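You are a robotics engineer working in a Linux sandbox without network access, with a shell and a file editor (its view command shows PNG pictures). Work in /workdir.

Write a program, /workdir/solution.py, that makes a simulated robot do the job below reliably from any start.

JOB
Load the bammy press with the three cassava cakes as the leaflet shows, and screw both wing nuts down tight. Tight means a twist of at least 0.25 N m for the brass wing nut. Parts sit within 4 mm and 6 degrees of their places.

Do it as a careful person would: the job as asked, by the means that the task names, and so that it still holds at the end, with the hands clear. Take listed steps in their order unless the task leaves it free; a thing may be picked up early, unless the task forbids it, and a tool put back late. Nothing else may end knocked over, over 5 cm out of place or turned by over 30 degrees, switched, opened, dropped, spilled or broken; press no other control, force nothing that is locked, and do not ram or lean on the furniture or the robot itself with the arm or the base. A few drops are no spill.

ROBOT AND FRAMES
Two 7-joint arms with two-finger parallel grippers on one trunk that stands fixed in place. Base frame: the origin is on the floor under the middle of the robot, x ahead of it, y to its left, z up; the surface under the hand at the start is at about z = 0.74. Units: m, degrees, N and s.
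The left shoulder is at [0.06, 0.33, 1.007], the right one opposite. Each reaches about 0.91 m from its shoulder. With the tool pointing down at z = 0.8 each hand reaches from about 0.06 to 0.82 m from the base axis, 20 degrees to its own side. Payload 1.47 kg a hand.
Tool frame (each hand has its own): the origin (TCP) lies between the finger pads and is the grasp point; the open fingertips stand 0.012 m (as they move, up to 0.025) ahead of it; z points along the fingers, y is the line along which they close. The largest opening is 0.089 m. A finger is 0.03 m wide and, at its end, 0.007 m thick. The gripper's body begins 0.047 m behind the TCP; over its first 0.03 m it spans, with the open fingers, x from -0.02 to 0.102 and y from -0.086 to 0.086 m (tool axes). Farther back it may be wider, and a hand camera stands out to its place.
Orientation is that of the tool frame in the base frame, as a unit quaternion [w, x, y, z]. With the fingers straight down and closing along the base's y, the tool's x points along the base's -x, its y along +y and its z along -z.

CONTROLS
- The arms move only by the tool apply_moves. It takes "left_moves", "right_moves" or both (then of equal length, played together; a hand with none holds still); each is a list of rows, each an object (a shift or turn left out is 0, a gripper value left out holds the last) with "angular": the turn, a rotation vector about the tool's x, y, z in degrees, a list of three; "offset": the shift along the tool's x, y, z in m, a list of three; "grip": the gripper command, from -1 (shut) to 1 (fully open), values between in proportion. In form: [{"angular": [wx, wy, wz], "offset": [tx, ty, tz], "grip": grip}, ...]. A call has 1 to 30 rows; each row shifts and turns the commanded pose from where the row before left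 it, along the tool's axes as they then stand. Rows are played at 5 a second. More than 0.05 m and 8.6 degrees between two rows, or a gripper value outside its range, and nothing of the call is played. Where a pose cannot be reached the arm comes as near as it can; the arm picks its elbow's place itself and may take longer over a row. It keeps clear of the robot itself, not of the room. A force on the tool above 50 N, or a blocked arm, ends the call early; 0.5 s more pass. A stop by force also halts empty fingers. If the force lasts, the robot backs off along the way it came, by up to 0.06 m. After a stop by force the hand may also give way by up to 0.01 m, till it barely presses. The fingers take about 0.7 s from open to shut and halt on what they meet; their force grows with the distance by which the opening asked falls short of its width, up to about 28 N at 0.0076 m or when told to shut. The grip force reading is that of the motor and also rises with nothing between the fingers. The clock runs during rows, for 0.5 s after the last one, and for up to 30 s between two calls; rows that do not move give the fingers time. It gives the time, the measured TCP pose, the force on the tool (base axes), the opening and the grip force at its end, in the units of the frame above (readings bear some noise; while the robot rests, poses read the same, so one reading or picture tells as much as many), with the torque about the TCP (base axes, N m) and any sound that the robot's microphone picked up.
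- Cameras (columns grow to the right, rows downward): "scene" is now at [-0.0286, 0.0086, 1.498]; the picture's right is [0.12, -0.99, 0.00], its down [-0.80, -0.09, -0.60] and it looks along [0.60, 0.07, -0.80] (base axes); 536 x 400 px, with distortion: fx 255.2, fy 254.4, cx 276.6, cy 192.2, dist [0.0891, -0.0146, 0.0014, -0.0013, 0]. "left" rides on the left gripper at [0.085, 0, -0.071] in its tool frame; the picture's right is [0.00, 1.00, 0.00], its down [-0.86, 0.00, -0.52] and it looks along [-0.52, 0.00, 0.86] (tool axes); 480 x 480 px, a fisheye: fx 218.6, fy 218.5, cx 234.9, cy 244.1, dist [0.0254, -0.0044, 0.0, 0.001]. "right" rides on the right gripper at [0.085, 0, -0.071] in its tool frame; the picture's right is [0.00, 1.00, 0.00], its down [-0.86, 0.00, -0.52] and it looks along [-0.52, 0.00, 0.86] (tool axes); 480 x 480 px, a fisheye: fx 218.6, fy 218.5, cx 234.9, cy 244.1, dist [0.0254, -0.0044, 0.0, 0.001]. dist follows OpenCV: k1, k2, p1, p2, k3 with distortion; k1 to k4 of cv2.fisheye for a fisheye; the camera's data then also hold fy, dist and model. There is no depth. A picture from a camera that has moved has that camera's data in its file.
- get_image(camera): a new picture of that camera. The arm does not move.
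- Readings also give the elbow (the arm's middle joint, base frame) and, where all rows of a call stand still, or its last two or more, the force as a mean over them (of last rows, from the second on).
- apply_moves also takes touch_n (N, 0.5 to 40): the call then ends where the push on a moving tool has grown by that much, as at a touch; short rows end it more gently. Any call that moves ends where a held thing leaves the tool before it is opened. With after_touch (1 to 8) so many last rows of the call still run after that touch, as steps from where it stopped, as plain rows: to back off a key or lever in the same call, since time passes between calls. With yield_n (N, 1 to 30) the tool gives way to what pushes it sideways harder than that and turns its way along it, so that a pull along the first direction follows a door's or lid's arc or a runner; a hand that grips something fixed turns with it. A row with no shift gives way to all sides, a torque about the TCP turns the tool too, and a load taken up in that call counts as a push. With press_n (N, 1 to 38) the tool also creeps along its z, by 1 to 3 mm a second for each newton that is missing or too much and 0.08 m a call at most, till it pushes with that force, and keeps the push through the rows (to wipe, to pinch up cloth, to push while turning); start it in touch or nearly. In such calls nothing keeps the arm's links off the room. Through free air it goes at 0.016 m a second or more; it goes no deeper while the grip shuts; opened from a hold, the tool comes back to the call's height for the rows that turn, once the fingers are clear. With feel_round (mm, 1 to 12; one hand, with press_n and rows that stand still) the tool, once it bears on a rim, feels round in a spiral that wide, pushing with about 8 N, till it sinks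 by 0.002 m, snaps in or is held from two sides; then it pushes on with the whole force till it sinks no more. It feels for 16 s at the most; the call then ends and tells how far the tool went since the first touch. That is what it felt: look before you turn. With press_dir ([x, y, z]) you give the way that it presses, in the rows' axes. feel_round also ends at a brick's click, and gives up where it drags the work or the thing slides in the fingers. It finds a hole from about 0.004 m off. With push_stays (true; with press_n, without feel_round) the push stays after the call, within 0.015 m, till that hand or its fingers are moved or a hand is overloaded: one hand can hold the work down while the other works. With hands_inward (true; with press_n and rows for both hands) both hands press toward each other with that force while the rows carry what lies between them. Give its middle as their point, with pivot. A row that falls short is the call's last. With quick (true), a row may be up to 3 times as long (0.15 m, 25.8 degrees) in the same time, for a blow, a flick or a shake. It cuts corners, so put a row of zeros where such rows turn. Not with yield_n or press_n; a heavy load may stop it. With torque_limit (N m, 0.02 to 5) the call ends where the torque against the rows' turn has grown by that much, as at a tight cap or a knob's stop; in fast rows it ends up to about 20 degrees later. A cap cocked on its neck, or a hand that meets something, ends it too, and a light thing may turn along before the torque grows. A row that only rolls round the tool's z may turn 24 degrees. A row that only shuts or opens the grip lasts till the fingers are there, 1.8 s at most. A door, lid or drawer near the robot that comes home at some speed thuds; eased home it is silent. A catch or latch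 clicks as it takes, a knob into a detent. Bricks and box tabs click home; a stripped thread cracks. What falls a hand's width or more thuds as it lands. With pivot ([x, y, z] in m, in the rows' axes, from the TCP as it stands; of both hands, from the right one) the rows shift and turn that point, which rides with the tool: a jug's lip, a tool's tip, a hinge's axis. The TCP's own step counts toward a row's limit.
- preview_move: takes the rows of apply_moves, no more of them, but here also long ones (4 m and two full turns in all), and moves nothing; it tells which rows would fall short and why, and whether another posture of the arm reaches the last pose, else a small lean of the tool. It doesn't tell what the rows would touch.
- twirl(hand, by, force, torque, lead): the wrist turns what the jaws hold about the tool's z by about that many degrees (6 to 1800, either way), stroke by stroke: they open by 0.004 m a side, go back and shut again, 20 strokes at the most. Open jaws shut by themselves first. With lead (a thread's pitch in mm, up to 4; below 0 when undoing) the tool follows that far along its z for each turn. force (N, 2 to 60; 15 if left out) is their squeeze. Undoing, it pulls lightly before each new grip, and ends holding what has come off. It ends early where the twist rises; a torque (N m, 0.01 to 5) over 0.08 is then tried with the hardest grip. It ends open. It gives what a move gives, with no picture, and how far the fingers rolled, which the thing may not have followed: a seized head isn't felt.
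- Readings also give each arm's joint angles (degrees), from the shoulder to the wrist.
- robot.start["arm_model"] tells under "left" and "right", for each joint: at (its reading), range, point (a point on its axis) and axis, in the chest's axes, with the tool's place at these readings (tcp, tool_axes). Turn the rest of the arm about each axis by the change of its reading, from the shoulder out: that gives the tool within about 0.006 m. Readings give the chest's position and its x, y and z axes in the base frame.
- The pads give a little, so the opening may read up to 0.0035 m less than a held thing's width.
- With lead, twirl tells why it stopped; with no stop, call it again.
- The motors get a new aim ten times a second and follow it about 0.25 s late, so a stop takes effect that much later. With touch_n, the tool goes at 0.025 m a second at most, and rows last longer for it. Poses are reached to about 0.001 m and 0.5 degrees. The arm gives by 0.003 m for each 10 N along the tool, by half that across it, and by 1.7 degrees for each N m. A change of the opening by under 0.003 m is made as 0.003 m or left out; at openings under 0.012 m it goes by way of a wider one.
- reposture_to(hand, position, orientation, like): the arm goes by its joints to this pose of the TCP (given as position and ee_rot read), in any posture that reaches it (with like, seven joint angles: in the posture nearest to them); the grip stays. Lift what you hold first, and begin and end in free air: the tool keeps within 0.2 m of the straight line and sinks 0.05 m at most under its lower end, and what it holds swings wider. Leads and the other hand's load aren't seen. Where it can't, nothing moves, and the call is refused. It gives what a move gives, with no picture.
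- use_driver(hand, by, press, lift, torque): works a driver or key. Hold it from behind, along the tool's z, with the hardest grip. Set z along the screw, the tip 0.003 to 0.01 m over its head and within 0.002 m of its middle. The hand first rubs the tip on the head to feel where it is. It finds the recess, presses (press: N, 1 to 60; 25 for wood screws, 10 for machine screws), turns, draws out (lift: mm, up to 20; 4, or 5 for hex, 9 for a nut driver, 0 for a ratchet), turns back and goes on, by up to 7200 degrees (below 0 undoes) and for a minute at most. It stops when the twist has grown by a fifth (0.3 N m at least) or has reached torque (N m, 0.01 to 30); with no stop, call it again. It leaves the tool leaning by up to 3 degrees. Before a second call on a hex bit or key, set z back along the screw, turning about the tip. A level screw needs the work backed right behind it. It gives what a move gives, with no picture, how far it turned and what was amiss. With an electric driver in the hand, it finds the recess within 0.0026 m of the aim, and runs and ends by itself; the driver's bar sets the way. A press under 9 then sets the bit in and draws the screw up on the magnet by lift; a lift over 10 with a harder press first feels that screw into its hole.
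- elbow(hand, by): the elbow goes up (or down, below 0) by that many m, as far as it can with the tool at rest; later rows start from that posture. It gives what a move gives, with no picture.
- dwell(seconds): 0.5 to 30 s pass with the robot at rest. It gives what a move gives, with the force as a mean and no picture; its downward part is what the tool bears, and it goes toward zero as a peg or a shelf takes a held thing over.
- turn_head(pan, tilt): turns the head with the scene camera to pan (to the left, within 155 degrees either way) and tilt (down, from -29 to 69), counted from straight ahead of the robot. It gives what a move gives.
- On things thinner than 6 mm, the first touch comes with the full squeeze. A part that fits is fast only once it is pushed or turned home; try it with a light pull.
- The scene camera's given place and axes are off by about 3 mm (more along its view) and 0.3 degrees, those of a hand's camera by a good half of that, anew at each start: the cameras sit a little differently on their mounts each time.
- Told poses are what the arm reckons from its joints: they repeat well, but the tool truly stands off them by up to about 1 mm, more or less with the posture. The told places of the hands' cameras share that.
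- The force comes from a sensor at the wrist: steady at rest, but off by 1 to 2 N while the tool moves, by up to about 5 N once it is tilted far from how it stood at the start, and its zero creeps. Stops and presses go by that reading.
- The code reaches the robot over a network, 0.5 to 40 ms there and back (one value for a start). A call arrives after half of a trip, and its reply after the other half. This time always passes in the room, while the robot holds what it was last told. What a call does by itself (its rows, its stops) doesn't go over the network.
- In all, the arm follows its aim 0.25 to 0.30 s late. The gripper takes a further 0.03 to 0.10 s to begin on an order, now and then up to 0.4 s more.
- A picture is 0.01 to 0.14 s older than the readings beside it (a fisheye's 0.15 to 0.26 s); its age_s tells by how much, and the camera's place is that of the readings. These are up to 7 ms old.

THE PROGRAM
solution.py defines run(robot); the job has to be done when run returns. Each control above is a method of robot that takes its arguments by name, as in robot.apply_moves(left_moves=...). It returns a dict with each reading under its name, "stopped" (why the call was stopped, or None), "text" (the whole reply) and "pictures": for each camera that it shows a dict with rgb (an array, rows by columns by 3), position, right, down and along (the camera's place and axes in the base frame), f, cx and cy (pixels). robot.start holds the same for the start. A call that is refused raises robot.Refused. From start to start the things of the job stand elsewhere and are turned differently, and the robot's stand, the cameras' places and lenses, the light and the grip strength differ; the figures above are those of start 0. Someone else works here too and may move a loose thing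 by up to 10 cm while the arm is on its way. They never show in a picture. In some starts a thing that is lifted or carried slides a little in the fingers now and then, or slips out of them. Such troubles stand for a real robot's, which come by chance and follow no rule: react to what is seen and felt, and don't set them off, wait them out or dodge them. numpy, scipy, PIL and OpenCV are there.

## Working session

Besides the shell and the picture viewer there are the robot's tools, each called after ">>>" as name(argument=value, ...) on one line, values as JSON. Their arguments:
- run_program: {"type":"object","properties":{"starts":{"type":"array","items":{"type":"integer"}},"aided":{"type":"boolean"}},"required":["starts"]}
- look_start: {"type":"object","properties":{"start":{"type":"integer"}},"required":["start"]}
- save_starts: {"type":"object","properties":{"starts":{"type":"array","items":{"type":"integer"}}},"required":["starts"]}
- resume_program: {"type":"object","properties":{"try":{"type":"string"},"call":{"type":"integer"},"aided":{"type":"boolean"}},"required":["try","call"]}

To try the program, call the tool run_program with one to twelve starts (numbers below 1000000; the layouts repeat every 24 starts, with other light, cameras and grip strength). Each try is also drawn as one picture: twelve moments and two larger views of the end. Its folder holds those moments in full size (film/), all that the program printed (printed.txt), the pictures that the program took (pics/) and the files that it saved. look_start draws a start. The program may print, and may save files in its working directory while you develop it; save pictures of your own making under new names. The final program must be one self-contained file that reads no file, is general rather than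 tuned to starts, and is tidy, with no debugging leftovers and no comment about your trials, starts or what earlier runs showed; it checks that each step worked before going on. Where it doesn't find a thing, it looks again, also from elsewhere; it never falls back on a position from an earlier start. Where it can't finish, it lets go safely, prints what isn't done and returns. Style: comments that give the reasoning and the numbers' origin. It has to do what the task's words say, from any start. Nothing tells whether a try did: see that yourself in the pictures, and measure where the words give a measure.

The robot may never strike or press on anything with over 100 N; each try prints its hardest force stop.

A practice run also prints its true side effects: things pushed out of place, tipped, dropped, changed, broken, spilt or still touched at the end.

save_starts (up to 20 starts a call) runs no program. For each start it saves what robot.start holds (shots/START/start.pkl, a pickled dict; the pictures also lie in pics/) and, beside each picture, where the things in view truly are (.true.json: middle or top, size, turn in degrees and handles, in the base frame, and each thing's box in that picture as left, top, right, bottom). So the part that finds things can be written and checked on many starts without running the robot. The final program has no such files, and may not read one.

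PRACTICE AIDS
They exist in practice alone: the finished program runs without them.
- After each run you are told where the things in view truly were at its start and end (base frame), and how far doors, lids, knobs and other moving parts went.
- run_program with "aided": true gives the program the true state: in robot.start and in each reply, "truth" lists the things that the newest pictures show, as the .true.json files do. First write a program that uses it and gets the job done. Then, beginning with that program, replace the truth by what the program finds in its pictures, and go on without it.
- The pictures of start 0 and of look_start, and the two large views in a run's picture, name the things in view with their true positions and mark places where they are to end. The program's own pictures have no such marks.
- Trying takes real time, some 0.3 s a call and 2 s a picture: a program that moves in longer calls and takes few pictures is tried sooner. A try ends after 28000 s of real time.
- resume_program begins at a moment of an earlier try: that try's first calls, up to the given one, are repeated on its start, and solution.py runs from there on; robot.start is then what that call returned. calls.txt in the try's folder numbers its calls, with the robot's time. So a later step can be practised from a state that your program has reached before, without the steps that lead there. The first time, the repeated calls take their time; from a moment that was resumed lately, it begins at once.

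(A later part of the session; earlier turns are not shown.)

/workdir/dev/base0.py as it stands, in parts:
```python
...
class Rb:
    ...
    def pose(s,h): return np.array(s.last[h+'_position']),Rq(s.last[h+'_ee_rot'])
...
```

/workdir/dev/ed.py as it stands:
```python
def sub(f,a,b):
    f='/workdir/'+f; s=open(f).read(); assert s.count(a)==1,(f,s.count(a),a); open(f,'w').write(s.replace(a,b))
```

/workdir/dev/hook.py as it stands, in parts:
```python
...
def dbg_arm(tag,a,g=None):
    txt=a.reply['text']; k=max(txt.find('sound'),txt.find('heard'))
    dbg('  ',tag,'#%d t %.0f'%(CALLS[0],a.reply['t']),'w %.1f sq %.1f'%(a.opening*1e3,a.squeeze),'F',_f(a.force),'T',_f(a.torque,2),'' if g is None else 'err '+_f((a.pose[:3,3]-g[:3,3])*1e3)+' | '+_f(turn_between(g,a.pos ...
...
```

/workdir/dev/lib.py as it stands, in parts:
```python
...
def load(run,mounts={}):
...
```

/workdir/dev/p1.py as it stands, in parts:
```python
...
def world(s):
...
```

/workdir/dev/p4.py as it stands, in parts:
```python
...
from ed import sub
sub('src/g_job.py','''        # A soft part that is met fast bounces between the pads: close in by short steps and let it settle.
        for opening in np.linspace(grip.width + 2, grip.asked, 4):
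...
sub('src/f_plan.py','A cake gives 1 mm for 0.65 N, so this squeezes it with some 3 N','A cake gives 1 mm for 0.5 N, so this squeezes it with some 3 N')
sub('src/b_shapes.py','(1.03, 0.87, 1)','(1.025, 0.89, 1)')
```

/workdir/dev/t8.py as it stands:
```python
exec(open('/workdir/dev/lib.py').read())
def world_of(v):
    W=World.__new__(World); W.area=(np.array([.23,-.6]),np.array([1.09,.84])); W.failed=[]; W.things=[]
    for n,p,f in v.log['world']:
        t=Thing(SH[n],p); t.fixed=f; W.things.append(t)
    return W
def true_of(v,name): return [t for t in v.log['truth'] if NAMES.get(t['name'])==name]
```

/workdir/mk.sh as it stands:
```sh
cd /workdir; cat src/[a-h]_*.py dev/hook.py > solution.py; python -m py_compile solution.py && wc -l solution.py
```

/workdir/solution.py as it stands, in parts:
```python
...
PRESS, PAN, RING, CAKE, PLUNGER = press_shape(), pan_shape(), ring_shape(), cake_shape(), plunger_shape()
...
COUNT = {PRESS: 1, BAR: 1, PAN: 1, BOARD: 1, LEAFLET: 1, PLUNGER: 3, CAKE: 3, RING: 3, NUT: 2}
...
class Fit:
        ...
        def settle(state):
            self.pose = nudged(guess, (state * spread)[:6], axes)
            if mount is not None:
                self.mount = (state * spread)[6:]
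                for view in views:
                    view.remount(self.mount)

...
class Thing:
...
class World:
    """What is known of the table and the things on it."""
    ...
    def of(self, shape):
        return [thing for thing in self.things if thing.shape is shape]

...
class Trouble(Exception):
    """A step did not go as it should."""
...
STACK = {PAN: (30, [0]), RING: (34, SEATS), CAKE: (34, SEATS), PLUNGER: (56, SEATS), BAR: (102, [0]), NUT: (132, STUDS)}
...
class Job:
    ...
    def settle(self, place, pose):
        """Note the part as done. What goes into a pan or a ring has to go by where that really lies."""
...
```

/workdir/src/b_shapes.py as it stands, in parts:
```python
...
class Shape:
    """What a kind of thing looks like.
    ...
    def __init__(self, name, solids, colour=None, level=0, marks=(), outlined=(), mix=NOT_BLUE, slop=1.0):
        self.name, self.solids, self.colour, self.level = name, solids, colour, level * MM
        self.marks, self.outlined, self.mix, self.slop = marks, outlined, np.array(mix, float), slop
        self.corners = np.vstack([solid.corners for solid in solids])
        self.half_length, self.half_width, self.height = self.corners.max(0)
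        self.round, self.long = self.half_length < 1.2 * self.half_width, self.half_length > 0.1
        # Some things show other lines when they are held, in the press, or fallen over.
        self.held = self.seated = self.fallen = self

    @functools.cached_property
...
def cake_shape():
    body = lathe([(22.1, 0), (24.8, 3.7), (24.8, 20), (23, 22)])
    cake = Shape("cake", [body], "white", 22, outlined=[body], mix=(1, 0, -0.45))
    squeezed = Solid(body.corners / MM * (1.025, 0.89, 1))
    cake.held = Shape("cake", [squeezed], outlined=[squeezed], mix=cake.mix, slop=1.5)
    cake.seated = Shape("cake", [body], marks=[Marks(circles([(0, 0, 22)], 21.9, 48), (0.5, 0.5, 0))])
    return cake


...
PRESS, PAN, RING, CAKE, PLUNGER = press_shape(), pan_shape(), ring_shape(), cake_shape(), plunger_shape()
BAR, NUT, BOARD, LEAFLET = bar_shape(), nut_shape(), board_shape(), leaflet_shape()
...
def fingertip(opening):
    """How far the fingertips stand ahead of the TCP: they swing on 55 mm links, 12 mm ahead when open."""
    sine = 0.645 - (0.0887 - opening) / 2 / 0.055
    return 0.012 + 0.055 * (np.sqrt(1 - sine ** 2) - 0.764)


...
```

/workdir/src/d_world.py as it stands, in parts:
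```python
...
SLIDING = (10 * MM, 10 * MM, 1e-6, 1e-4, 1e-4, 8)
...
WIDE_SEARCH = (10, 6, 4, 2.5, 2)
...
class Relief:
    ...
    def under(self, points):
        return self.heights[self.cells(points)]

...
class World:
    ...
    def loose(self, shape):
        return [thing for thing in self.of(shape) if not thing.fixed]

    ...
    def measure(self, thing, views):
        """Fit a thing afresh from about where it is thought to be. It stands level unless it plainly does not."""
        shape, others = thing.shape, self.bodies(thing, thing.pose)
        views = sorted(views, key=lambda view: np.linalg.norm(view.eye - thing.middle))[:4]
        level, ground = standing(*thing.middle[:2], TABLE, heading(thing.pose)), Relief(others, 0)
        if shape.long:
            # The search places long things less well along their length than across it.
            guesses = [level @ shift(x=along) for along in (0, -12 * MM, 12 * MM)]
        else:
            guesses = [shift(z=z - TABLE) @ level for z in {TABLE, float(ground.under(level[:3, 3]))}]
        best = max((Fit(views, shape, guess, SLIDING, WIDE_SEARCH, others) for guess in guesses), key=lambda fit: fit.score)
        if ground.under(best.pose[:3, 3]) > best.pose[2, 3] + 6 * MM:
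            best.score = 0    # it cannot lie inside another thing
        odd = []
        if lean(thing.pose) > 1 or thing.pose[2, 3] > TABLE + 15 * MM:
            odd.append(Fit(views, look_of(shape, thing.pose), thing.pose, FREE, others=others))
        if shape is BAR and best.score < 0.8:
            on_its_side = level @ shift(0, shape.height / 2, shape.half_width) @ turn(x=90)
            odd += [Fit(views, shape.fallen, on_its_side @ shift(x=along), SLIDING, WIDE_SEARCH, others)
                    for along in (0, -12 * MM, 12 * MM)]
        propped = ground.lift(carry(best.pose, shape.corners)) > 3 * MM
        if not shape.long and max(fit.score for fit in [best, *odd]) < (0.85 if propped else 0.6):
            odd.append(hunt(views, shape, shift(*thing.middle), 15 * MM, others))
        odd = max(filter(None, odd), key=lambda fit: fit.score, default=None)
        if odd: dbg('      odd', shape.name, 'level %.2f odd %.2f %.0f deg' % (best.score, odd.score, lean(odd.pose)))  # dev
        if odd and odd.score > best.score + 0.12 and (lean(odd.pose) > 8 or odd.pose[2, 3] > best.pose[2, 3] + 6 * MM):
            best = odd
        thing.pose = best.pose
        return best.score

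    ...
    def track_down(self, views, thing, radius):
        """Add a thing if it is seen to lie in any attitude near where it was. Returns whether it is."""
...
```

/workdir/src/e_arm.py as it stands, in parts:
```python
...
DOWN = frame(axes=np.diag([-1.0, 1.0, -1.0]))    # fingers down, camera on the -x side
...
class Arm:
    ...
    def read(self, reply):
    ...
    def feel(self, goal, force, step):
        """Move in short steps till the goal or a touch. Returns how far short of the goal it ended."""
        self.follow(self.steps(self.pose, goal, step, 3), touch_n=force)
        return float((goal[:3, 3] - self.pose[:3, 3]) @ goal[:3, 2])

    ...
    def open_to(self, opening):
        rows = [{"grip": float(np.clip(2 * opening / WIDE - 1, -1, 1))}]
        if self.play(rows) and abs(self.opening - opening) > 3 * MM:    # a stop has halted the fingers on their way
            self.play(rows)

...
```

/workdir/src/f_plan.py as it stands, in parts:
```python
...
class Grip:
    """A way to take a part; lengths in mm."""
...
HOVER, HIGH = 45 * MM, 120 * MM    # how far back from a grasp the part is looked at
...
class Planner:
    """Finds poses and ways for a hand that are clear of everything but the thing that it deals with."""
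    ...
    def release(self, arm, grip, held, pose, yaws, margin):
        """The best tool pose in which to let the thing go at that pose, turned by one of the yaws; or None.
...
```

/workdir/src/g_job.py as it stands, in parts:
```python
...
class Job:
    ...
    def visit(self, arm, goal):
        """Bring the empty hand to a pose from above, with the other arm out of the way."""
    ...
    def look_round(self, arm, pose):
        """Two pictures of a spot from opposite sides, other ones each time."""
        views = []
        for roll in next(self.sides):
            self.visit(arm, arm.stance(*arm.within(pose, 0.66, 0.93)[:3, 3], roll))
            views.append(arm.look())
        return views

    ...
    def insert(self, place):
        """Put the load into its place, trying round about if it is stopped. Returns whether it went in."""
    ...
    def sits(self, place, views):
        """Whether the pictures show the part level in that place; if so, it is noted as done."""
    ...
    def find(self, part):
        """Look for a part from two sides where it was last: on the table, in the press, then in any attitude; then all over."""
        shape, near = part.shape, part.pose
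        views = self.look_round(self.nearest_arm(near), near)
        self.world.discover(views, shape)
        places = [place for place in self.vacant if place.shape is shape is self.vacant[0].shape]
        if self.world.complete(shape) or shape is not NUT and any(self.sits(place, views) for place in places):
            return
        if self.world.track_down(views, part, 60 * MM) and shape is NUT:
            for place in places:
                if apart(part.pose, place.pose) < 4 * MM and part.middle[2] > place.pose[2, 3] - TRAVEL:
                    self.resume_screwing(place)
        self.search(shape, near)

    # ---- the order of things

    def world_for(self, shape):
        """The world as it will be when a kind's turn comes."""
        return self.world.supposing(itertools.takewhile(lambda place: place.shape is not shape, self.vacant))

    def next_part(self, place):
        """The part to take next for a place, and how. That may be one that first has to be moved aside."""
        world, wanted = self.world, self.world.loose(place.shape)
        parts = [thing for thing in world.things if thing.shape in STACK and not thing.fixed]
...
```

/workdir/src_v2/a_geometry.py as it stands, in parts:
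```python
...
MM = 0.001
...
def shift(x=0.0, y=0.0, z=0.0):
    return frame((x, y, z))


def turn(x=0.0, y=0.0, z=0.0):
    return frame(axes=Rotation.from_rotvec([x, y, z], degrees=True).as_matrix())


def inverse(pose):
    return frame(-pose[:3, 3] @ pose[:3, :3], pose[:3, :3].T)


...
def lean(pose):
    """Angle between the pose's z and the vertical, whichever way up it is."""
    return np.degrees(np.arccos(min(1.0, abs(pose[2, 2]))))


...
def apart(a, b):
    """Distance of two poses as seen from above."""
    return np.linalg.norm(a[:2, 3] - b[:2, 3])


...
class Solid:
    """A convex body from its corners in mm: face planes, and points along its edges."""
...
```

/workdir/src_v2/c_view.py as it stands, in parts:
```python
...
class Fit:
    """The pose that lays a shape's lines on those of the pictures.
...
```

```bash
cd /workdir; cat dev/lib.py | head -80; cat dev/hook.py; grep -n "TROUBLE\|== cake\|measured.*cake\|held.*cake\|seated" runs/029_start160/debug.txt | cut -c1-220 | head -70
```

```text
import glob,pickle,json,sys,time
for f in sorted(glob.glob("/workdir/src/[a-g]_*.py")): exec(compile(open(f).read(),f,'exec'))
np.set_printoptions(linewidth=200,precision=4,suppress=True)
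def tq(p,q): return frame(p,Rotation.from_quat([q[1],q[2],q[3],q[0]]).as_matrix())
def load(run,mounts={}):
    L=pickle.load(open(f'/workdir/runs/{run}/log.pkl','rb')); V=[]
    for l in L:
        h=l['hand']
        if 'png' in l['pic']: l['pic']['rgb']=cv2.imdecode(l['pic'].pop('png'),1)
        if 'last' in l: T=tq(l['last'][h+'_position'],l['last'][h+'_ee_rot']); w=l['last'][h+'_gripper_width']
        else: T=tq(l['pos'],l['q']); w=l['w']
        B=l.get('bias',np.eye(4)); v=View(l['pic'],B@T,w,mounts.get(h,l.get('mount',np.zeros(6))),B); v.log=l; V.append(v)
    return V
def overlay(v,items,size=380,r=None,centre=None,others=()):
    pts=[]
    for shape,pose in items:
        for tr in traces(v,shape,pose,others): pts.append(v.project(carry(pose,tr[0])))
    pts=np.vstack(pts) if pts else np.array([[240.,240]])
    c=(pts.min(0)+pts.max(0))/2 if centre is None else np.array(centre,float)
    r=r or max(20,(pts.max(0)-pts.min(0)).max()/2+8); sc=size/(2*r)
    M=np.array([[sc,0,size/2-c[0]*sc],[0,sc,size/2-c[1]*sc]])
    im=cv2.warpAffine(v.image,M,(size,size),flags=cv2.INTER_CUBIC)
    im=(255*(np.clip(im,0,255)/255.)**.8).astype(np.uint8)[...,::-1].copy()
    for p in pts@M[:,:2].T+M[:,2]: cv2.circle(im,tuple((p*16).round().astype(int)),16,(255,0,255),-1,cv2.LINE_AA,4)
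    return im
def sheet(ims,fn='/workdir/v/a.png',n=4,labels=None):
    ims=list(ims)
    if labels:
        for im,l in zip(ims,labels): cv2.putText(im,str(l),(4,16),0,.5,(0,255,255),1,cv2.LINE_AA)
    while len(ims)%n: ims.append(ims[0]*0)
    cv2.imwrite(fn,np.vstack([np.hstack(ims[i:i+n]) for i in range(0,len(ims),n)]))
FLAT=[.01,.01,1e-6,1e-4,1e-4,5]
def resid(views,shape,pose,reach=3,others=()):
    out=[];w=[]
    for v in views:
        for tr in traces(v,shape,pose,others):
            px,n,c=seek(v,pose,tr,reach); out.append(((px-v.project(carry(pose,tr[0])))*n).sum(1)); w.append(c)
    return np.concatenate(out),np.concatenate(w)
def dimfit(make,p0,cases,step=.5,rounds=4,spread=FLAT,fixed={}):
    p=dict(p0); cases=[list(c) for c in cases]
    def cost(p,refit=False):
        sh=make(**p,**fixed); tot=0;n=0
        for c in cases:
            f=Fit(c[0],sh,c[1],c[2] if len(c)>2 else spread,(3,2) if refit else (2,))
            if refit: c[1]=f.pose
            r,w=resid(c[0],sh,f.pose); w=w**2/(w**2+64); tot+=(1-w/(1+(r/.6)**2)).sum(); n+=len(w)
        return tot/n
    best=cost(p,True); print('start',best)
    for it in range(rounds):
        for k in p:
            for sg in(1,-1):
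                imp=False
                for _ in range(8):
                    q=dict(p); q[k]+=sg*step; c=cost(q)
                    if c<best: best=c;p=q;imp=True
                    else: break
                if imp: break
        best=cost(p,True); step*=.6
    print(make.__name__,round(best,3),{k:round(v,2) for k,v in p.items()})
    return p,cases
NAMES={'drip pan':'pan','pierced ring':'ring','cassava cake':'cake','wooden plunger':'plunger','press bar':'bar','brass wing nut':'nut','cassava board':'board','leaflet':'leaflet'}
def truths(V):
    T={}
    for v in V:
        for t in v.log['truth'] or []:
            if t['name'] in NAMES: T[(t['name'],tuple(np.round(t['centre'],2)))]=t
    out=[]
    for t in T.values():
        if not any(o[0]==NAMES[t['name']] and np.linalg.norm(o[1][:2,3]-t['centre'][:2])<.01 for o in out):
            out.append((NAMES[t['name']],standing(*t['centre'][:2],t['centre'][2]-t['size'][2]/2,t['yaw']),t['tilt']))
    return out
def dbg(*a): print(*a)
SH={s.name:s for s in COUNT}
def compare(W,T):
    out=[]
    for t in W.things:
        c=[(np.linalg.norm(t.middle[:2]-q[:2,3]),q,tilt) for k,q,tilt in T if k==t.shape.name]
        if not c: out.append('%s(%.3f,%.3f)'%(t.shape.name,*t.pose[:2,3])); continue
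        d,q,tilt=min(c,key=lambda e:e[0]); dz=t.middle[2]-q[2,3]-t.shape.height/2
        out.append('%s %.1f'%(t.shape.name[:3],d*1e3)+(' z%+.0f'%(dz*1e3) if abs(dz)>.0015 else '')+(' tilt %.0f/%d'%(lean(t.pose),tilt) if tilt or lean(t.pose)>1 else ''))

# ---- dev hook
import pickle, time, traceback
LOG=[]; T0=time.time(); DBG=open('debug.txt','w'); CALLS=[0]
np.set_printoptions(precision=2,suppress=True,linewidth=200)
NAMES={'drip pan':'pan','pierced ring':'ring','cassava cake':'cake','wooden plunger':'plunger','press bar':'bar','brass wing nut':'nut','cassava board':'board','leaflet':'leaflet'}
def dbg(*a): print(*a,file=DBG,flush=True)
def _f(v,n=1): return ' '.join('%.*f'%(n,x) for x in v)
def _true(view,thing,middle):
    c=[t for t in view.truth or [] if NAMES.get(t['name'])==thing.shape.name]
    return min(c,key=lambda t:np.linalg.norm(t['centre']-middle)) if c else None
def dbg_thing(tag,thing,view):
    t=_true(view,thing,thing.middle)
    dbg('  ',tag,thing.shape.name,_f(thing.middle*1e3),'yaw %.1f lean %.0f'%(heading(thing.pose),lean(thing.pose)),'' if not t else '| err '+_f((thing.middle-t['centre'])*1e3)+' yaw %.0f tilt %.0f'%(t['yaw'],t['tilt']))
def dbg_held(thing,load,seen,fit,view,arm):
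    h=UP*thing.shape.height/2; t=_true(view,thing,carry(arm.pose@load.held,h))
    LOG[-1]['held']=(thing.shape.name,load.held.copy())
    dbg('   held %.2f seen-thought'%fit.score,_f((carry(seen,h)-carry(load.held,h))*1e3),'|',_f(turn_between(inverse(load.held),inverse(seen))),'' if not t else '| true-thought '+_f((carry(inverse(arm.pose),t['centre'])-carry(load.held,h))*1e3)+' tilt %.0f'%t['tilt'],'w %.1f sq %.1f'%(arm.opening*1e3,arm.squeeze))
def dbg_arm(tag,a,g=None):
    txt=a.reply['text']; k=max(txt.find('sound'),txt.find('heard'))
    dbg('  ',tag,'#%d t %.0f'%(CALLS[0],a.reply['t']),'w %.1f sq %.1f'%(a.opening*1e3,a.squeeze),'F',_f(a.force),'T',_f(a.torque,2),'' if g is None else 'err '+_f((a.pose[:3,3]-g[:3,3])*1e3)+' | '+_f(turn_between(g,a.pose)),(a.reply['stopped'] or '')[:50],txt[k-10:k+80] if k>=0 else '')
def dbg_world(w): dbg('world',w.area,', '.join('%s %s'%(t.shape.name,_f(t.middle*1e3,0))+(' lean %.0f'%lean(t.pose))*int(lean(t.pose)>1) for t in w.things))
def look(self):
    self.read(self.robot.dwell(seconds=0.5))
    r=self.robot.get_image(camera=self.side); picture=r["pictures"][self.side]
    LOG.append(dict(tag=traceback.extract_stack()[-2].name,hand=self.side,pic=dict(picture),last={k:v for k,v in self.reply.items() if k not in('pictures','text','truth')},truth=r.get('truth'),mount=self.mount.copy(),bias=self.bias.copy(),world=[(t.shape.name,t.pose.copy(),t.fixed) for t in JOB[0].world.things] if JOB[0].world else []))
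    LOG[-1]['pic']['png']=cv2.imencode('.png',LOG[-1]['pic'].pop('rgb'))[1]
    v=View(picture,self.pose,self.opening,self.mount,self.bias); v.n=len(LOG)-1; v.truth=r.get('truth')
    dbg(f'      pic {v.n} {LOG[-1]["tag"]} {self.side} #{CALLS[0]} t={self.reply["t"]:.0f}')
    return v
Arm.look=look
JOB=[None]; _init=Job.__init__
def init(self,robot): JOB[0]=self; _init(self,robot)
Job.__init__=init
class Proxy:
    def __init__(self,r): self._r=r; self.start=r.start; self.Refused=r.Refused
    def __getattr__(self,n):
        f=getattr(self._r,n)
        def call(**k):
            CALLS[0]+=1
            try: r=f(**k)
            except self.Refused as e: dbg('   REFUSED',n,str(e)[:200]); raise
            if r.get('stopped') and 'touch_n' not in k and 'torque_limit' not in k: dbg('   STOPPED',n,'#%d'%CALLS[0],r['stopped'][:200])
            return r
        return call
_run=run
def run(robot):
    try: _run(Proxy(robot))
    except Exception: dbg(traceback.format_exc()); raise
    finally:
        pickle.dump(LOG,open('log.pkl','wb')); print('real time',round(time.time()-T0),'pictures',len(LOG))
37:   seated? 1.00 off [ 1.01 -0.31  0.  ] -0.1 free 1.00 [ 0.89 -0.29  0.03] lean 0.3
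38:   seated pan 588.8 221.5 779.0 yaw 89.8 lean 0 | err -0.2 1.5 0.0 yaw -90 tilt 0
55:   seated? 0.81 off [ 0.01 -0.25 -0.  ] 0.0 free 0.81 [ 0.17 -0.26 -0.24] lean 0.0
56:   seated ring 589.3 297.5 793.0 yaw 89.8 lean 0 | err 0.3 1.5 0.0 yaw -128 tilt 0
73:   seated? 0.90 off [-0.4  -0.69 -0.  ] 0.0 free 0.90 [-0.45 -0.72 -0.11] lean 0.2
74:   seated ring 589.5 221.1 793.0 yaw 89.8 lean 0 | err 0.5 1.1 0.0 yaw -124 tilt 0
108:   seated? 0.85 off [ 0.4  -1.07  0.  ] -0.0 free 0.85 [ 0.2  -0.95 -0.01] lean 0.6
109:   seated ring 589.6 145.9 793.0 yaw 89.8 lean 0 | err 0.6 -0.1 0.0 yaw -16 tilt 0
110:== cake [ 0.69 -0.08  0.74] right square lean 0 cost 0.0 98.0
112:   measured 0.76 cake 686.7 -82.9 751.0 yaw -1.3 lean 0 | err 0.7 1.1 0.0 yaw -110 tilt 0
114:   measured 0.88 cake 686.8 -82.9 751.0 yaw -1.8 lean 0 | err 0.8 1.1 0.0 yaw -110 tilt 0
125:== cake [0.47 0.23 0.74] left square lean 0 cost 0.0 268.3
128:   measured 0.77 cake 468.2 226.6 754.9 yaw -89.7 lean 28 | err -0.8 -0.4 3.9 yaw -94 tilt 0
131:   measured 0.73 cake 466.8 226.1 751.3 yaw -89.7 lean 26 | err -2.2 -0.9 0.3 yaw -94 tilt 0
141:== cake [0.47 0.23 0.74] left square lean 0 cost 0.2 337.1
144:   measured 0.58 cake 466.2 221.0 751.0 yaw -104.9 lean 0 | err -2.8 -2.0 0.0 yaw -48 tilt 0
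147:   measured 0.45 cake 466.1 221.1 751.0 yaw -104.9 lean 0 | err -2.9 -1.9 0.0 yaw -48 tilt 0
164:   seated? 0.39 off [ 3.07  0.17 -0.  ] -0.0 free 0.29 [ 3.29  2.29 -0.76] lean 12.5
165:!! TROUBLE the cake is not seen to sit in its place
169:   seated? 0.43 off [ 2.05  1.53 -0.  ] -0.0 free 0.69 [ 9.45  2.03 10.07] lean 23.6
170:   seated? 0.34 off [ 2.51 -2.88 -0.  ] -0.0 free 0.54 [ 7.33 -2.54 -7.43] lean 10.9
171:   seated? 0.26 off [ 5.82 -3.14  0.  ] -0.0 free 0.53 [10.82 -8.51 -0.85] lean 7.6
174:== cake [0.59 0.28 0.82] left  lean 11 cost 6.4 389.2
179:   measured 0.53 cake 585.4 296.2 819.2 yaw 1.8 lean 70 | err -3.6 -3.8 22.2 yaw -3 tilt 42
182:!! TROUBLE the cake is not where it was
188:== cake [0.84 0.27 0.77] left  lean 30 cost 9.5 440.5
193:!! TROUBLE the cake is not where it was
197:   seated? 0.44 off [ 3.82  4.02 -0.  ] 0.0 free 0.52 [6.36 4.38 1.72] lean 11.7
198:   seated? 0.31 off [ 1.26 -6.78 -0.  ] -0.0 free 0.53 [  7.52 -14.31   0.65] lean 12.4
199:   seated? 0.14 off [1.32 2.47 0.  ] -0.0 free 0.18 [ 1.58  2.6  -0.21] lean 0.8
238:!! TROUBLE the cake is not found
243:   seated? 0.35 off [ 2.57 -0.46 -0.  ] 0.0 free 0.40 [ 3.82 -0.18  0.44] lean 6.7
244:   seated? 0.08 off [1.16 3.58 0.  ] 0.0 free 0.12 [0.05 5.52 1.05] lean 1.3
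245:   seated? 0.23 off [ 1.24 -0.92 -0.  ] -0.0 free 0.21 [ 1.55 -1.15  0.28] lean 1.0
279:== cake [ 0.33 -0.49  0.76] right  lean 5 cost 1.2 724.2
284:!! TROUBLE the cake is not where it was
288:   seated? 0.00 off [0. 0. 0.] 0.0 free 0.00 [0. 0. 0.] lean 0.0
289:   seated? 0.00 off [0. 0. 0.] 0.0 free 0.00 [0. 0. 0.] lean 0.0
290:   seated? 0.00 off [0. 0. 0.] 0.0 free 0.00 [0. 0. 0.] lean 0.0
300:== cake [ 0.34 -0.49  0.76] right  lean 5 cost 1.1 777.4
305:!! TROUBLE the cake is not where it was
309:   seated? 0.00 off [0. 0. 0.] 0.0 free 0.00 [0. 0. 0.] lean 0.0
310:   seated? 0.00 off [0. 0. 0.] 0.0 free 0.00 [0. 0. 0.] lean 0.0
311:   seated? 0.00 off [0. 0. 0.] 0.0 free 0.00 [0. 0. 0.] lean 0.0
321:== cake [ 0.33 -0.49  0.76] right  lean 6 cost 1.1 830.8
326:!! TROUBLE the cake is not where it was
330:   seated? 0.00 off [0. 0. 0.] 0.0 free 0.00 [0. 0. 0.] lean 0.0
331:   seated? 0.00 off [0. 0. 0.] 0.0 free 0.00 [0. 0. 0.] lean 0.0
332:   seated? 0.00 off [0. 0. 0.] 0.0 free 0.00 [0. 0. 0.] lean 0.0
370:!! TROUBLE the cake is not found
374:   seated? 0.00 off [0. 0. 0.] 0.0 free 0.00 [0. 0. 0.] lean 0.0
375:   seated? 0.00 off [0. 0. 0.] 0.0 free 0.00 [0. 0. 0.] lean 0.0
376:   seated? 0.00 off [0. 0. 0.] 0.0 free 0.00 [0. 0. 0.] lean 0.0
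386:== cake [ 0.33 -0.51  0.76] right  lean 30 cost 5.0 1019.7
391:!! TROUBLE the cake is not where it was
395:   seated? 0.00 off [0. 0. 0.] 0.0 free 0.00 [0. 0. 0.] lean 0.0
396:   seated? 0.00 off [0. 0. 0.] 0.0 free 0.00 [0. 0. 0.] lean 0.0
397:   seated? 0.00 off [0. 0. 0.] 0.0 free 0.00 [0. 0. 0.] lean 0.0
436:!! TROUBLE the cake is not found
```

```bash
cd /workdir; cat > dev/t19.py <<'EOF'
exec(open('/workdir/dev/t8.py').read())
import re
def dbg(*a): pass
# gather the last two looks before each grasp, with the world's belief and the truth
cases=[]
for d in sorted(glob.glob('/workdir/runs/02[5-9]_*'))+sorted(glob.glob('/workdir/runs/02[0-3]_*')):
    run=d.split('/')[-1]
    try: L=open(d+'/debug.txt').read().split('\n'); logs=pickle.load(open(d+'/log.pkl','rb'))
    except Exception: continue
    if not logs or logs[-1].get('truth') is None: continue
    want=[]; pic=None; last=None
    for l in L:
        m=re.match(r'\s+pic (\d+)',l)
        if m: pic=int(m[1])
        m=re.match(r'\s+measured (\S+) (\w+) (\S+) (\S+) (\S+) yaw \S+ lean (\d+) \| err (\S+) (\S+) (\S+) yaw \S+ tilt (\d+)',l)
        if m: last=(pic,m[2],float(m[1]),np.array([float(x) for x in m.groups()[2:5]])/1e3,np.array([float(x) for x in m.groups()[6:9]]),int(m[6]),int(m[10]))
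        if l.startswith('   down') and last: want.append(last); last=None
    for w in want: cases.append((run,*w))
pickle.dump(cases,open('/workdir/dev/cases.pkl','wb'))
for kind in ('pan','ring','cake','plunger','bar','nut'):
    C=[c for c in cases if c[2]==kind and c[7] in (0,180)]
    e=np.array([np.linalg.norm(c[5][:2]) for c in C]); s=np.array([c[3] for c in C])
    print(kind,len(C),'err med %.1f p95 %.1f max %.1f'%(np.median(e),np.percentile(e,95),e.max()),'score med %.2f p5 %.2f'%(np.median(s),np.percentile(s,5)))
    for c in C:
        if c[3]<.62 and kind=='cake' or np.linalg.norm(c[5][:2])>3.2 or c[6]>0: print('    ',c[0],c[1],c[3],c[5],'lean',c[6])
EOF
python dev/t19.py
```

```text
pan 62 err med 1.4 p95 2.2 max 2.4 score med 0.99 p5 0.92
     028_start125 23 0.94 [ 0.9  0.6 -0.6] lean 2
     028_start128 23 0.98 [-0.7 -1.3 -0.2] lean 1
     028_start131 32 0.87 [-0.3 -0.8 -0.3] lean 4
ring 211 err med 1.3 p95 2.5 max 3.3 score med 1.00 p5 0.99
     020_start79 34 1.0 [-2.4 -2.2 -0. ] lean 0
cake 169 err med 1.2 p95 2.4 max 5.2 score med 0.87 p5 0.66
     028_start121 99 0.66 [-1.4 -0.9  0.2] lean 9
     028_start121 123 0.53 [-1.4  0.6 -0. ] lean 0
     028_start122 94 0.8 [-2.7 -3.2 -1.1] lean 25
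     028_start122 97 0.4 [-4.  -3.3 -0. ] lean 0
     028_start123 62 0.81 [0.7 1.2 0.3] lean 3
     028_start123 91 0.84 [1.1 1.2 0.8] lean 2
     028_start126 86 0.91 [ 0.   0.4 -0.2] lean 2
     029_start145 56 0.59 [ 1.  -0.8 -0. ] lean 0
     029_start154 60 0.59 [-0. -0.  0.] lean 0
     029_start160 44 0.73 [-2.2 -0.9  0.3] lean 26
     029_start160 47 0.45 [-2.9 -1.9  0. ] lean 0
     020_start75 54 0.61 [ 1.1 -0.8  0. ] lean 0
     020_start78 46 1.0 [-2.4 -3.3  0. ] lean 0
     020_start78 64 0.98 [-3.1 -1.3 -0. ] lean 0
     021_start78 46 1.0 [-2.4 -3.6  0. ] lean 0
     021_start78 64 0.94 [-2.9 -1.4 -0. ] lean 0
     021_start95 63 0.59 [-1.3 -0.4  0. ] lean 0
plunger 189 err med 1.7 p95 3.1 max 5.5 score med 0.85 p5 0.80
     028_start127 67 0.86 [-1.9  2.8 -0.2] lean 0
     028_start127 87 0.86 [-3.   2.1 -0.2] lean 0
     028_start127 119 0.85 [-3.3  1.9 -0.2] lean 0
     029_start149 66 0.86 [-3.3  0.7 -0.2] lean 0
     029_start163 71 0.84 [-1.8 -3.  -0.2] lean 0
     020_start78 79 0.87 [-5.5 -0.5 -0.2] lean 0
     021_start78 79 0.86 [-5.3 -1.1 -0.2] lean 0
     021_start95 78 0.87 [-1.7 -3.2 -0.2] lean 0
bar 104 err med 1.1 p95 1.8 max 3.0 score med 0.99 p5 0.92
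nut 147 err med 1.3 p95 2.2 max 2.6 score med 0.84 p5 0.79
```

```bash
cd /workdir; cat > dev/p5.py <<'EOF'
import sys; sys.path.insert(0,'dev')
from ed import sub
sub('src/b_shapes.py','''    squeezed = Solid(body.corners / MM * (1.025, 0.89, 1))
    cake.held = Shape("cake", [squeezed], outlined=[squeezed], mix=cake.mix, slop=1.5)
''','''    squeezed, dented = (Solid(body.corners / MM * scale) for scale in ((1.025, 0.89, 1), (1, 0.95, 1)))
    cake.held = Shape("cake", [squeezed], outlined=[squeezed], mix=cake.mix, slop=1.5)
    cake.dented = Shape("cake", [dented], outlined=[dented], mix=cake.mix)
''')
sub('src/b_shapes.py','''        # Some things show other lines when they are held, in the press, or fallen over.
        self.held = self.seated = self.fallen = self
''','''        # Some things show other lines when they are held, after that, in the press, or fallen over.
        self.held = self.dented = self.seated = self.fallen = self
''')
sub('src/d_world.py','''        if ground.under(best.pose[:3, 3]) > best.pose[2, 3] + 6 * MM:
''','''        if shape.dented is not shape and best.score < 0.8:
            best = max(best, *(Fit(views, shape.dented, guess @ turn(z=yaw), SLIDING, WIDE_SEARCH, others)
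                               for guess in guesses for yaw in range(0, 180, 30)), key=lambda fit: fit.score)
        if ground.under(best.pose[:3, 3]) > best.pose[2, 3] + 6 * MM:
''')
EOF
python dev/p5.py; cat > dev/t20.py <<'EOF'
exec(open('/workdir/dev/t8.py').read())
def dbg(*a): pass
cases=[c for c in pickle.load(open('/workdir/dev/cases.pkl','rb')) if c[2]=='cake' and (c[3]<.78 or c[6]>0 or c[7] not in(0,180))]
print(len(cases)); run=None
for c in cases:
    if c[0]!=run: run=c[0]; V=load(run)
    i=c[1]; W=world_of(V[i-1]); truth=c[4]-c[5]/1e3
    if not W.loose(CAKE): continue
    t=min(W.loose(CAKE),key=lambda t:np.linalg.norm(t.middle-truth)); t0=time.time()
    if np.linalg.norm(t.middle-truth)>.012: continue
    vs=[v for v in V[i-3:i-1] if v.log['tag']=='look_round']
    W.measure(t,vs+[V[i-1]]); s=W.measure(t,vs+V[i-1:i+1])
    print(run,i,'true tilt %d | old %.2f %.1f lean %d | new %.2f %.1f z %.1f lean %d  %.0fs'%(c[7],c[3],np.linalg.norm(c[5][:2]),c[6],s,1e3*np.linalg.norm((t.middle-truth)[:2]),1e3*(t.middle-truth)[2],lean(t.pose),time.time()-t0))
EOF
timeout 550 python dev/t20.py
```

```text
46
025_start107 42 true tilt 18 | old 0.94 1.3 lean 18 | new 0.94 1.3 z 1.5 lean 18  1s
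028_start121 88 true tilt 142 | old 0.87 1.8 lean 38 | new 0.87 1.8 z 1.4 lean 37  2s
028_start121 99 true tilt 180 | old 0.66 1.7 lean 9 | new 0.66 1.7 z 0.2 lean 8  6s
028_start121 102 true tilt 180 | old 0.63 1.7 lean 0 | new 0.91 1.1 z 0.0 lean 0  1s
028_start121 110 true tilt 0 | old 0.67 1.3 lean 0 | new 0.91 1.2 z 0.0 lean 0  1s
028_start121 116 true tilt 0 | old 0.68 2.1 lean 0 | new 0.87 2.0 z 0.0 lean 0  2s
028_start121 123 true tilt 0 | old 0.53 1.5 lean 0 | new 0.88 1.2 z 0.0 lean 0  1s
028_start122 91 true tilt 17 | old 0.96 1.3 lean 20 | new 0.96 1.4 z 0.8 lean 20  2s
028_start122 94 true tilt 0 | old 0.80 4.2 lean 25 | new 0.83 1.3 z 0.0 lean 0  1s
028_start122 97 true tilt 0 | old 0.40 5.2 lean 0 | new 0.78 1.3 z -0.0 lean 0  1s
028_start123 62 true tilt 0 | old 0.81 1.4 lean 3 | new 0.81 1.4 z 0.3 lean 2  6s
028_start123 80 true tilt 22 | old 0.92 0.9 lean 21 | new 0.92 0.8 z 0.6 lean 20  1s
028_start123 91 true tilt 0 | old 0.84 1.6 lean 2 | new 0.84 1.6 z 0.8 lean 1  6s
028_start124 41 true tilt 0 | old 0.76 1.1 lean 0 | new 0.76 1.1 z 0.0 lean 0  1s
028_start126 86 true tilt 0 | old 0.91 0.4 lean 2 | new 0.91 0.4 z -0.2 lean 1  1s
028_start126 93 true tilt 18 | old 0.93 1.4 lean 19 | new 0.93 1.4 z 1.3 lean 19  1s
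028_start127 59 true tilt 24 | old 0.98 2.8 lean 25 | new 0.98 2.9 z 0.7 lean 25  1s
028_start131 57 true tilt 18 | old 0.95 0.8 lean 18 | new 0.95 0.8 z 1.1 lean 18  1s
029_start145 56 true tilt 0 | old 0.59 1.3 lean 0 | new 0.87 0.8 z 0.0 lean 0  1s
029_start146 67 true tilt 17 | old 0.91 0.7 lean 21 | new 0.91 0.7 z 0.4 lean 20  2s
029_start146 70 true tilt 0 | old 0.76 1.7 lean 0 | new 0.79 1.7 z 0.0 lean 0  1s
029_start147 52 true tilt 22 | old 0.97 0.7 lean 23 | new 0.97 0.7 z 1.2 lean 22  1s
029_start148 43 true tilt 0 | old 0.75 0.9 lean 0 | new 0.75 0.9 z 0.0 lean 0  1s
029_start154 49 true tilt 27 | old 0.86 1.3 lean 27 | new 0.86 1.3 z 0.7 lean 26  2s
029_start154 60 true tilt 0 | old 0.59 0.0 lean 0 | new 0.85 0.9 z 0.0 lean 0  1s
029_start155 42 true tilt 18 | old 0.94 1.4 lean 19 | new 0.94 1.4 z 1.0 lean 18  1s
029_start155 45 true tilt 0 | old 0.74 1.8 lean 0 | new 0.74 1.8 z -0.0 lean 0  1s
029_start160 44 true tilt 0 | old 0.73 2.4 lean 26 | new 0.82 1.2 z 0.0 lean 0  1s
029_start160 47 true tilt 0 | old 0.45 3.5 lean 0 | new 0.85 1.5 z 0.0 lean 0  1s
020_start75 54 true tilt 0 | old 0.61 1.4 lean 0 | new 0.83 0.3 z 0.0 lean 0  1s
020_start75 61 true tilt 22 | old 0.96 0.4 lean 22 | new 0.96 0.3 z 1.0 lean 22  1s
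020_start78 56 true tilt 18 | old 0.93 2.7 lean 19 | new 0.93 2.7 z 0.9 lean 18  1s
020_start79 56 true tilt 24 | old 0.89 2.3 lean 22 | new 0.89 2.3 z 0.3 lean 21  1s
020_start79 61 true tilt 0 | old 0.77 2.0 lean 0 | new 0.80 2.0 z 0.0 lean 0  0s
020_start81 51 true tilt 21 | old 0.88 1.7 lean 20 | new 0.88 1.7 z 0.9 lean 20  2s
020_start81 61 true tilt 22 | old 0.91 1.2 lean 24 | new 0.91 1.2 z 1.1 lean 24  1s
020_start83 42 true tilt 18 | old 0.97 0.9 lean 18 | new 0.97 0.8 z 0.8 lean 18  1s
020_start84 56 true tilt 23 | old 0.82 0.9 lean 17 | new 0.82 0.8 z 0.4 lean 17  5s
020_start86 40 true tilt 0 | old 0.77 2.1 lean 0 | new 0.78 2.0 z 0.0 lean 0  1s
021_start78 56 true tilt 18 | old 0.92 2.7 lean 19 | new 0.92 2.6 z 1.0 lean 19  1s
021_start79 53 true tilt 24 | old 0.89 2.5 lean 24 | new 0.89 2.5 z 0.7 lean 23  1s
021_start84 55 true tilt 23 | old 0.82 1.1 lean 22 | new 0.82 1.0 z 0.6 lean 21  7s
021_start90 58 true tilt 20 | old 1.00 1.8 lean 21 | new 1.00 1.9 z 0.4 lean 20  2s
021_start92 49 true tilt 34 | old 0.96 0.4 lean 33 | new 0.96 0.4 z 0.3 lean 32  1s
021_start94 56 true tilt 23 | old 0.96 1.6 lean 22 | new 0.96 1.6 z 0.7 lean 22  1s
021_start95 63 true tilt 0 | old 0.59 1.4 lean 0 | new 0.93 1.4 z 0.0 lean 0  1s
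```

```bash
cd /workdir; cat > dev/p6.py <<'EOF'
import sys; sys.path.insert(0,'dev')
from ed import sub
sub('src/g_job.py','''            return
        if self.world.track_down(views, part, 60 * MM) and shape is NUT:
''','''            return
        for place in places:
            if shape is CAKE and apart(place.pose, near) < 20 * MM:
                self.tamp(place)
                views = self.look_round(self.arm, near)
                if self.sits(place, views):
                    return
        if self.world.track_down(views, part, 60 * MM) and shape is NUT:
''')
sub('src/g_job.py','''    # ---- the order of things
''','''    def tamp(self, place):
        """Press a cake that may have lodged askew in its ring level, with the shut fingertips."""
        planner, held = Planner(self.world, self.part), inverse(shift(z=CAKE.height + fingertip(0)) @ DOWN)
        for arm in sorted(self.arms, key=lambda arm: arm is not self.arm):
            tool = planner.release(arm, Grip(0, ()), held, place.pose, range(0, 360, 45), 2)
            if tool is not None:
                arm.open_to(0)
                self.visit(arm, shift(z=HOVER) @ tool)
                arm.feel(tool, 4, 2 * MM)
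                dbg_arm('tamped', arm, tool)  # dev
                return

    # ---- the order of things
''')
EOF
python dev/p6.py; cat dev/resume.py; sed -n 160,173p runs/029_start160/debug.txt | cut -c1-200
```

```text
# ---- dev: take up a loaded press from the truth
_survey=Job.survey
def survey(self):
    keep=Job.search; Job.search=lambda s,shape,near=None: keep(s,shape,near) if shape is PRESS else None
    _survey(self); Job.search=keep
    self.visit(self.arm,self.arm.within(self.press.pose,.55,CLEAR)); v=self.arm.look()
    for place in list(self.vacant):
        hidden=place.shape is CAKE and any(NAMES.get(t['name'])=='plunger' and np.linalg.norm(t['centre'][:2]-place.middle[:2])<.005 for t in v.truth)
        c=[t for t in v.truth if NAMES.get(t['name'])==place.shape.name and np.linalg.norm(t['centre']-place.middle)<.01]
        if c or hidden:
            self.part=Thing(place.shape,place.pose); self.settle(place,shift(*(c[0]['centre']-place.middle))@place.pose if c else place.pose)
    self.part=None
    self.world.things=[t for t in self.world.things if t.fixed or not self.press.covers(t.pose)]
    dbg_world(self.world)
    for shape in COUNT: self.search(shape)
Job.survey=survey
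_discover=World.discover
def discover(self,views,shape,enough=.5):
    if shape is PRESS and not self.of(PRESS):
        pan=[t for v in views for t in v.truth if t['name']=='drip pan'][0]
        self.things.append(Thing(PRESS,standing(*pan['centre'][:2],TABLE,90)))
    else: _discover(self,views,shape,enough)
World.discover=discover
   over #253 t 368 w 42.0 sq 2.3 F 0.0 -0.1 -0.6 T 0.03 -0.02 0.00 err -0.6 -0.3 0.3 | 0.0 0.2 -0.0  
   lowered #254 t 370 w 42.0 sq 2.1 F 0.0 -0.4 -0.3 T 0.05 -0.02 0.00 err 0.4 -0.0 2.6 | -0.2 -0.3 -0.0  
      pic 50 advance left #258 t=373
   align 0.88 199 [-0.08 -0.24]
   seated? 0.39 off [ 3.07  0.17 -0.  ] -0.0 free 0.29 [ 3.29  2.29 -0.76] lean 12.5
!! TROUBLE the cake is not seen to sit in its place
      pic 51 look_round left #264 t=382
      pic 52 look_round left #269 t=389
LIES cake 589 300 797 tilt 42 pics 51 52
   seated? 0.43 off [ 2.05  1.53 -0.  ] -0.0 free 0.69 [ 9.45  2.03 10.07] lean 23.6
   seated? 0.34 off [ 2.51 -2.88 -0.  ] -0.0 free 0.54 [ 7.33 -2.54 -7.43] lean 10.9
   seated? 0.26 off [ 5.82 -3.14  0.  ] -0.0 free 0.53 [10.82 -8.51 -0.85] lean 7.6
   hunted cake ('0.53', array([585.49, 281.64, 819.85]), 'lean 83')
   hunted cake 585.4 292.6 821.2 yaw -179.3 lean 83 | err -3.6 -7.4 24.2 yaw -3 tilt 42
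```

```bash
cd /workdir; cat > dev/mkresume.py <<'EOF'
"""dev: print a snippet that restores the job's state as it was at a logged picture"""
import pickle,sys
run,n=sys.argv[1],int(sys.argv[2]); part=len(sys.argv)>3
L=pickle.load(open(f'/workdir/runs/{run}/log.pkl','rb'))[:n+1]
arms={l['hand']:(l['mount'].tolist(),l['bias'].tolist()) for l in L}
world=[(k,p.tolist(),f) for k,p,f in L[-1]['world']]
print(f'''
def survey(self):
    SH={{s.name:s for s in COUNT}}
    W=self.world=World.__new__(World); W.area=(np.array([.23,-.6]),np.array([1.09,.84])); W.failed=[]; W.things=[]
    for k,p,f in {world!r}:
        t=Thing(SH[k],np.array(p)); t.fixed=f; W.things.append(t)
    for arm in self.arms:
        arm.mount,arm.bias=map(np.array,{arms!r}[arm.side]); arm.read(arm.reply)
        if arm.side=={L[-1]["hand"]!r}: self.arm=arm
    self.press=W.of(PRESS)[0]
    self.vacant=[Thing(shape,self.press.pose@shift(x*MM,0,height*MM)) for shape,(height,spots) in STACK.items() for x in spots]
    for place in list(self.vacant):
        for t in W.of(place.shape):
            if t.fixed and apart(t.pose,place.pose)<.01: self.part=t; self.settle(place,t.pose)
    self.part=min((t for t in W.things if not t.fixed),key=lambda t:apart(t.pose,self.arm.pose)) if {part} else None
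Job.survey=survey
''')
EOF
sh mk.sh; python dev/mkresume.py 029_start160 50 part >> solution.py; cat >> solution.py <<'EOF'
_fill=Job.fill
def fill(self,place):
    if place.shape is not CAKE: raise Trouble('enough')
    _fill(self,place)
Job.fill=fill
EOF
python -m py_compile solution.py; sed -n 255,260p runs/029_start160/calls.txt | cut -c1-150
```

```text
1786 solution.py
255 370.9 s apply_moves
256 372.1 s apply_moves
257 373.1 s dwell
258 373.2 s get_image
259 374.4 s apply_moves
260 375.6 s apply_moves
```

>>> resume_program(try="029_start160", call=258, aided=true)

```text
start 160: the program ran to its end; ended at 824 s after 308 calls; force stops 0; side effects: none; picture: runs/032_start160/film.png
truly, at the start (base frame, m): drip pan middle [0.492, 0.52, 0.749], turned 15.0 degrees; pierced ring middle [0.727, 0.558, 0.759], turned -152.0 degrees; cassava cake middle [0.686, -0.084, 0.751], turned -110.0 degrees; wooden plunger middle [0.442, 0.081, 0.763], turned -86.0 degrees; pierced ring middle [0.502, 0.685, 0.759], turned -68.0 degrees; cassava cake middle [0.744, -0.209, 0.751], turned -28.0 degrees; wooden plunger middle [0.781, -0.045, 0.763], turned 82.0 degrees; pierced ring middle [0.441, 0.266, 0.759], turned -123.0 degrees; cassava cake middle [0.661, -0.286, 0.751], turned -60.0 degrees; wooden plunger middle [0.696, -0.003, 0.763], turned 178.0 degrees; press bar middle [0.767, 0.217, 0.751], turned -96.0 degrees; brass wing nut middle [0.691, 0.437, 0.752], turned -154.0 degrees; brass wing nut middle [0.394, -0.068, 0.752], turned 44.0 degrees; cassava board middle [0.538, -0.115, 0.746], turned -90.0 degrees
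truly, at the end (base frame, m): drip pan middle [0.589, 0.221, 0.779], turned -90.0 degrees; pierced ring middle [0.589, 0.146, 0.793], turned -16.0 degrees; wooden plunger middle [0.442, 0.081, 0.763], turned -86.0 degrees; pierced ring middle [0.589, 0.298, 0.793], turned -129.0 degrees; cassava cake middle [0.589, 0.297, 0.807], turned 48.0 degrees; wooden plunger middle [0.781, -0.045, 0.763], turned 82.0 degrees; pierced ring middle [0.59, 0.221, 0.793], turned -124.0 degrees; cassava cake middle [0.469, 0.214, 0.751], turned -60.0 degrees; wooden plunger middle [0.696, -0.003, 0.763], turned 178.0 degrees; press bar middle [0.767, 0.217, 0.751], turned -96.0 degrees; brass wing nut middle [0.394, -0.068, 0.752], turned 44.0 degrees
Trying again: the cake lies otherwise than was thought.
Trying again: the cake is not seen to sit in its place.
Trying again: the cake lies otherwise than was thought.
Not finished, as no cake could be put in its place. Still to be put in: cake, cake, cake, plunger, plunger, plunger, bar, nut, nut.
real time 972 pictures 47
```

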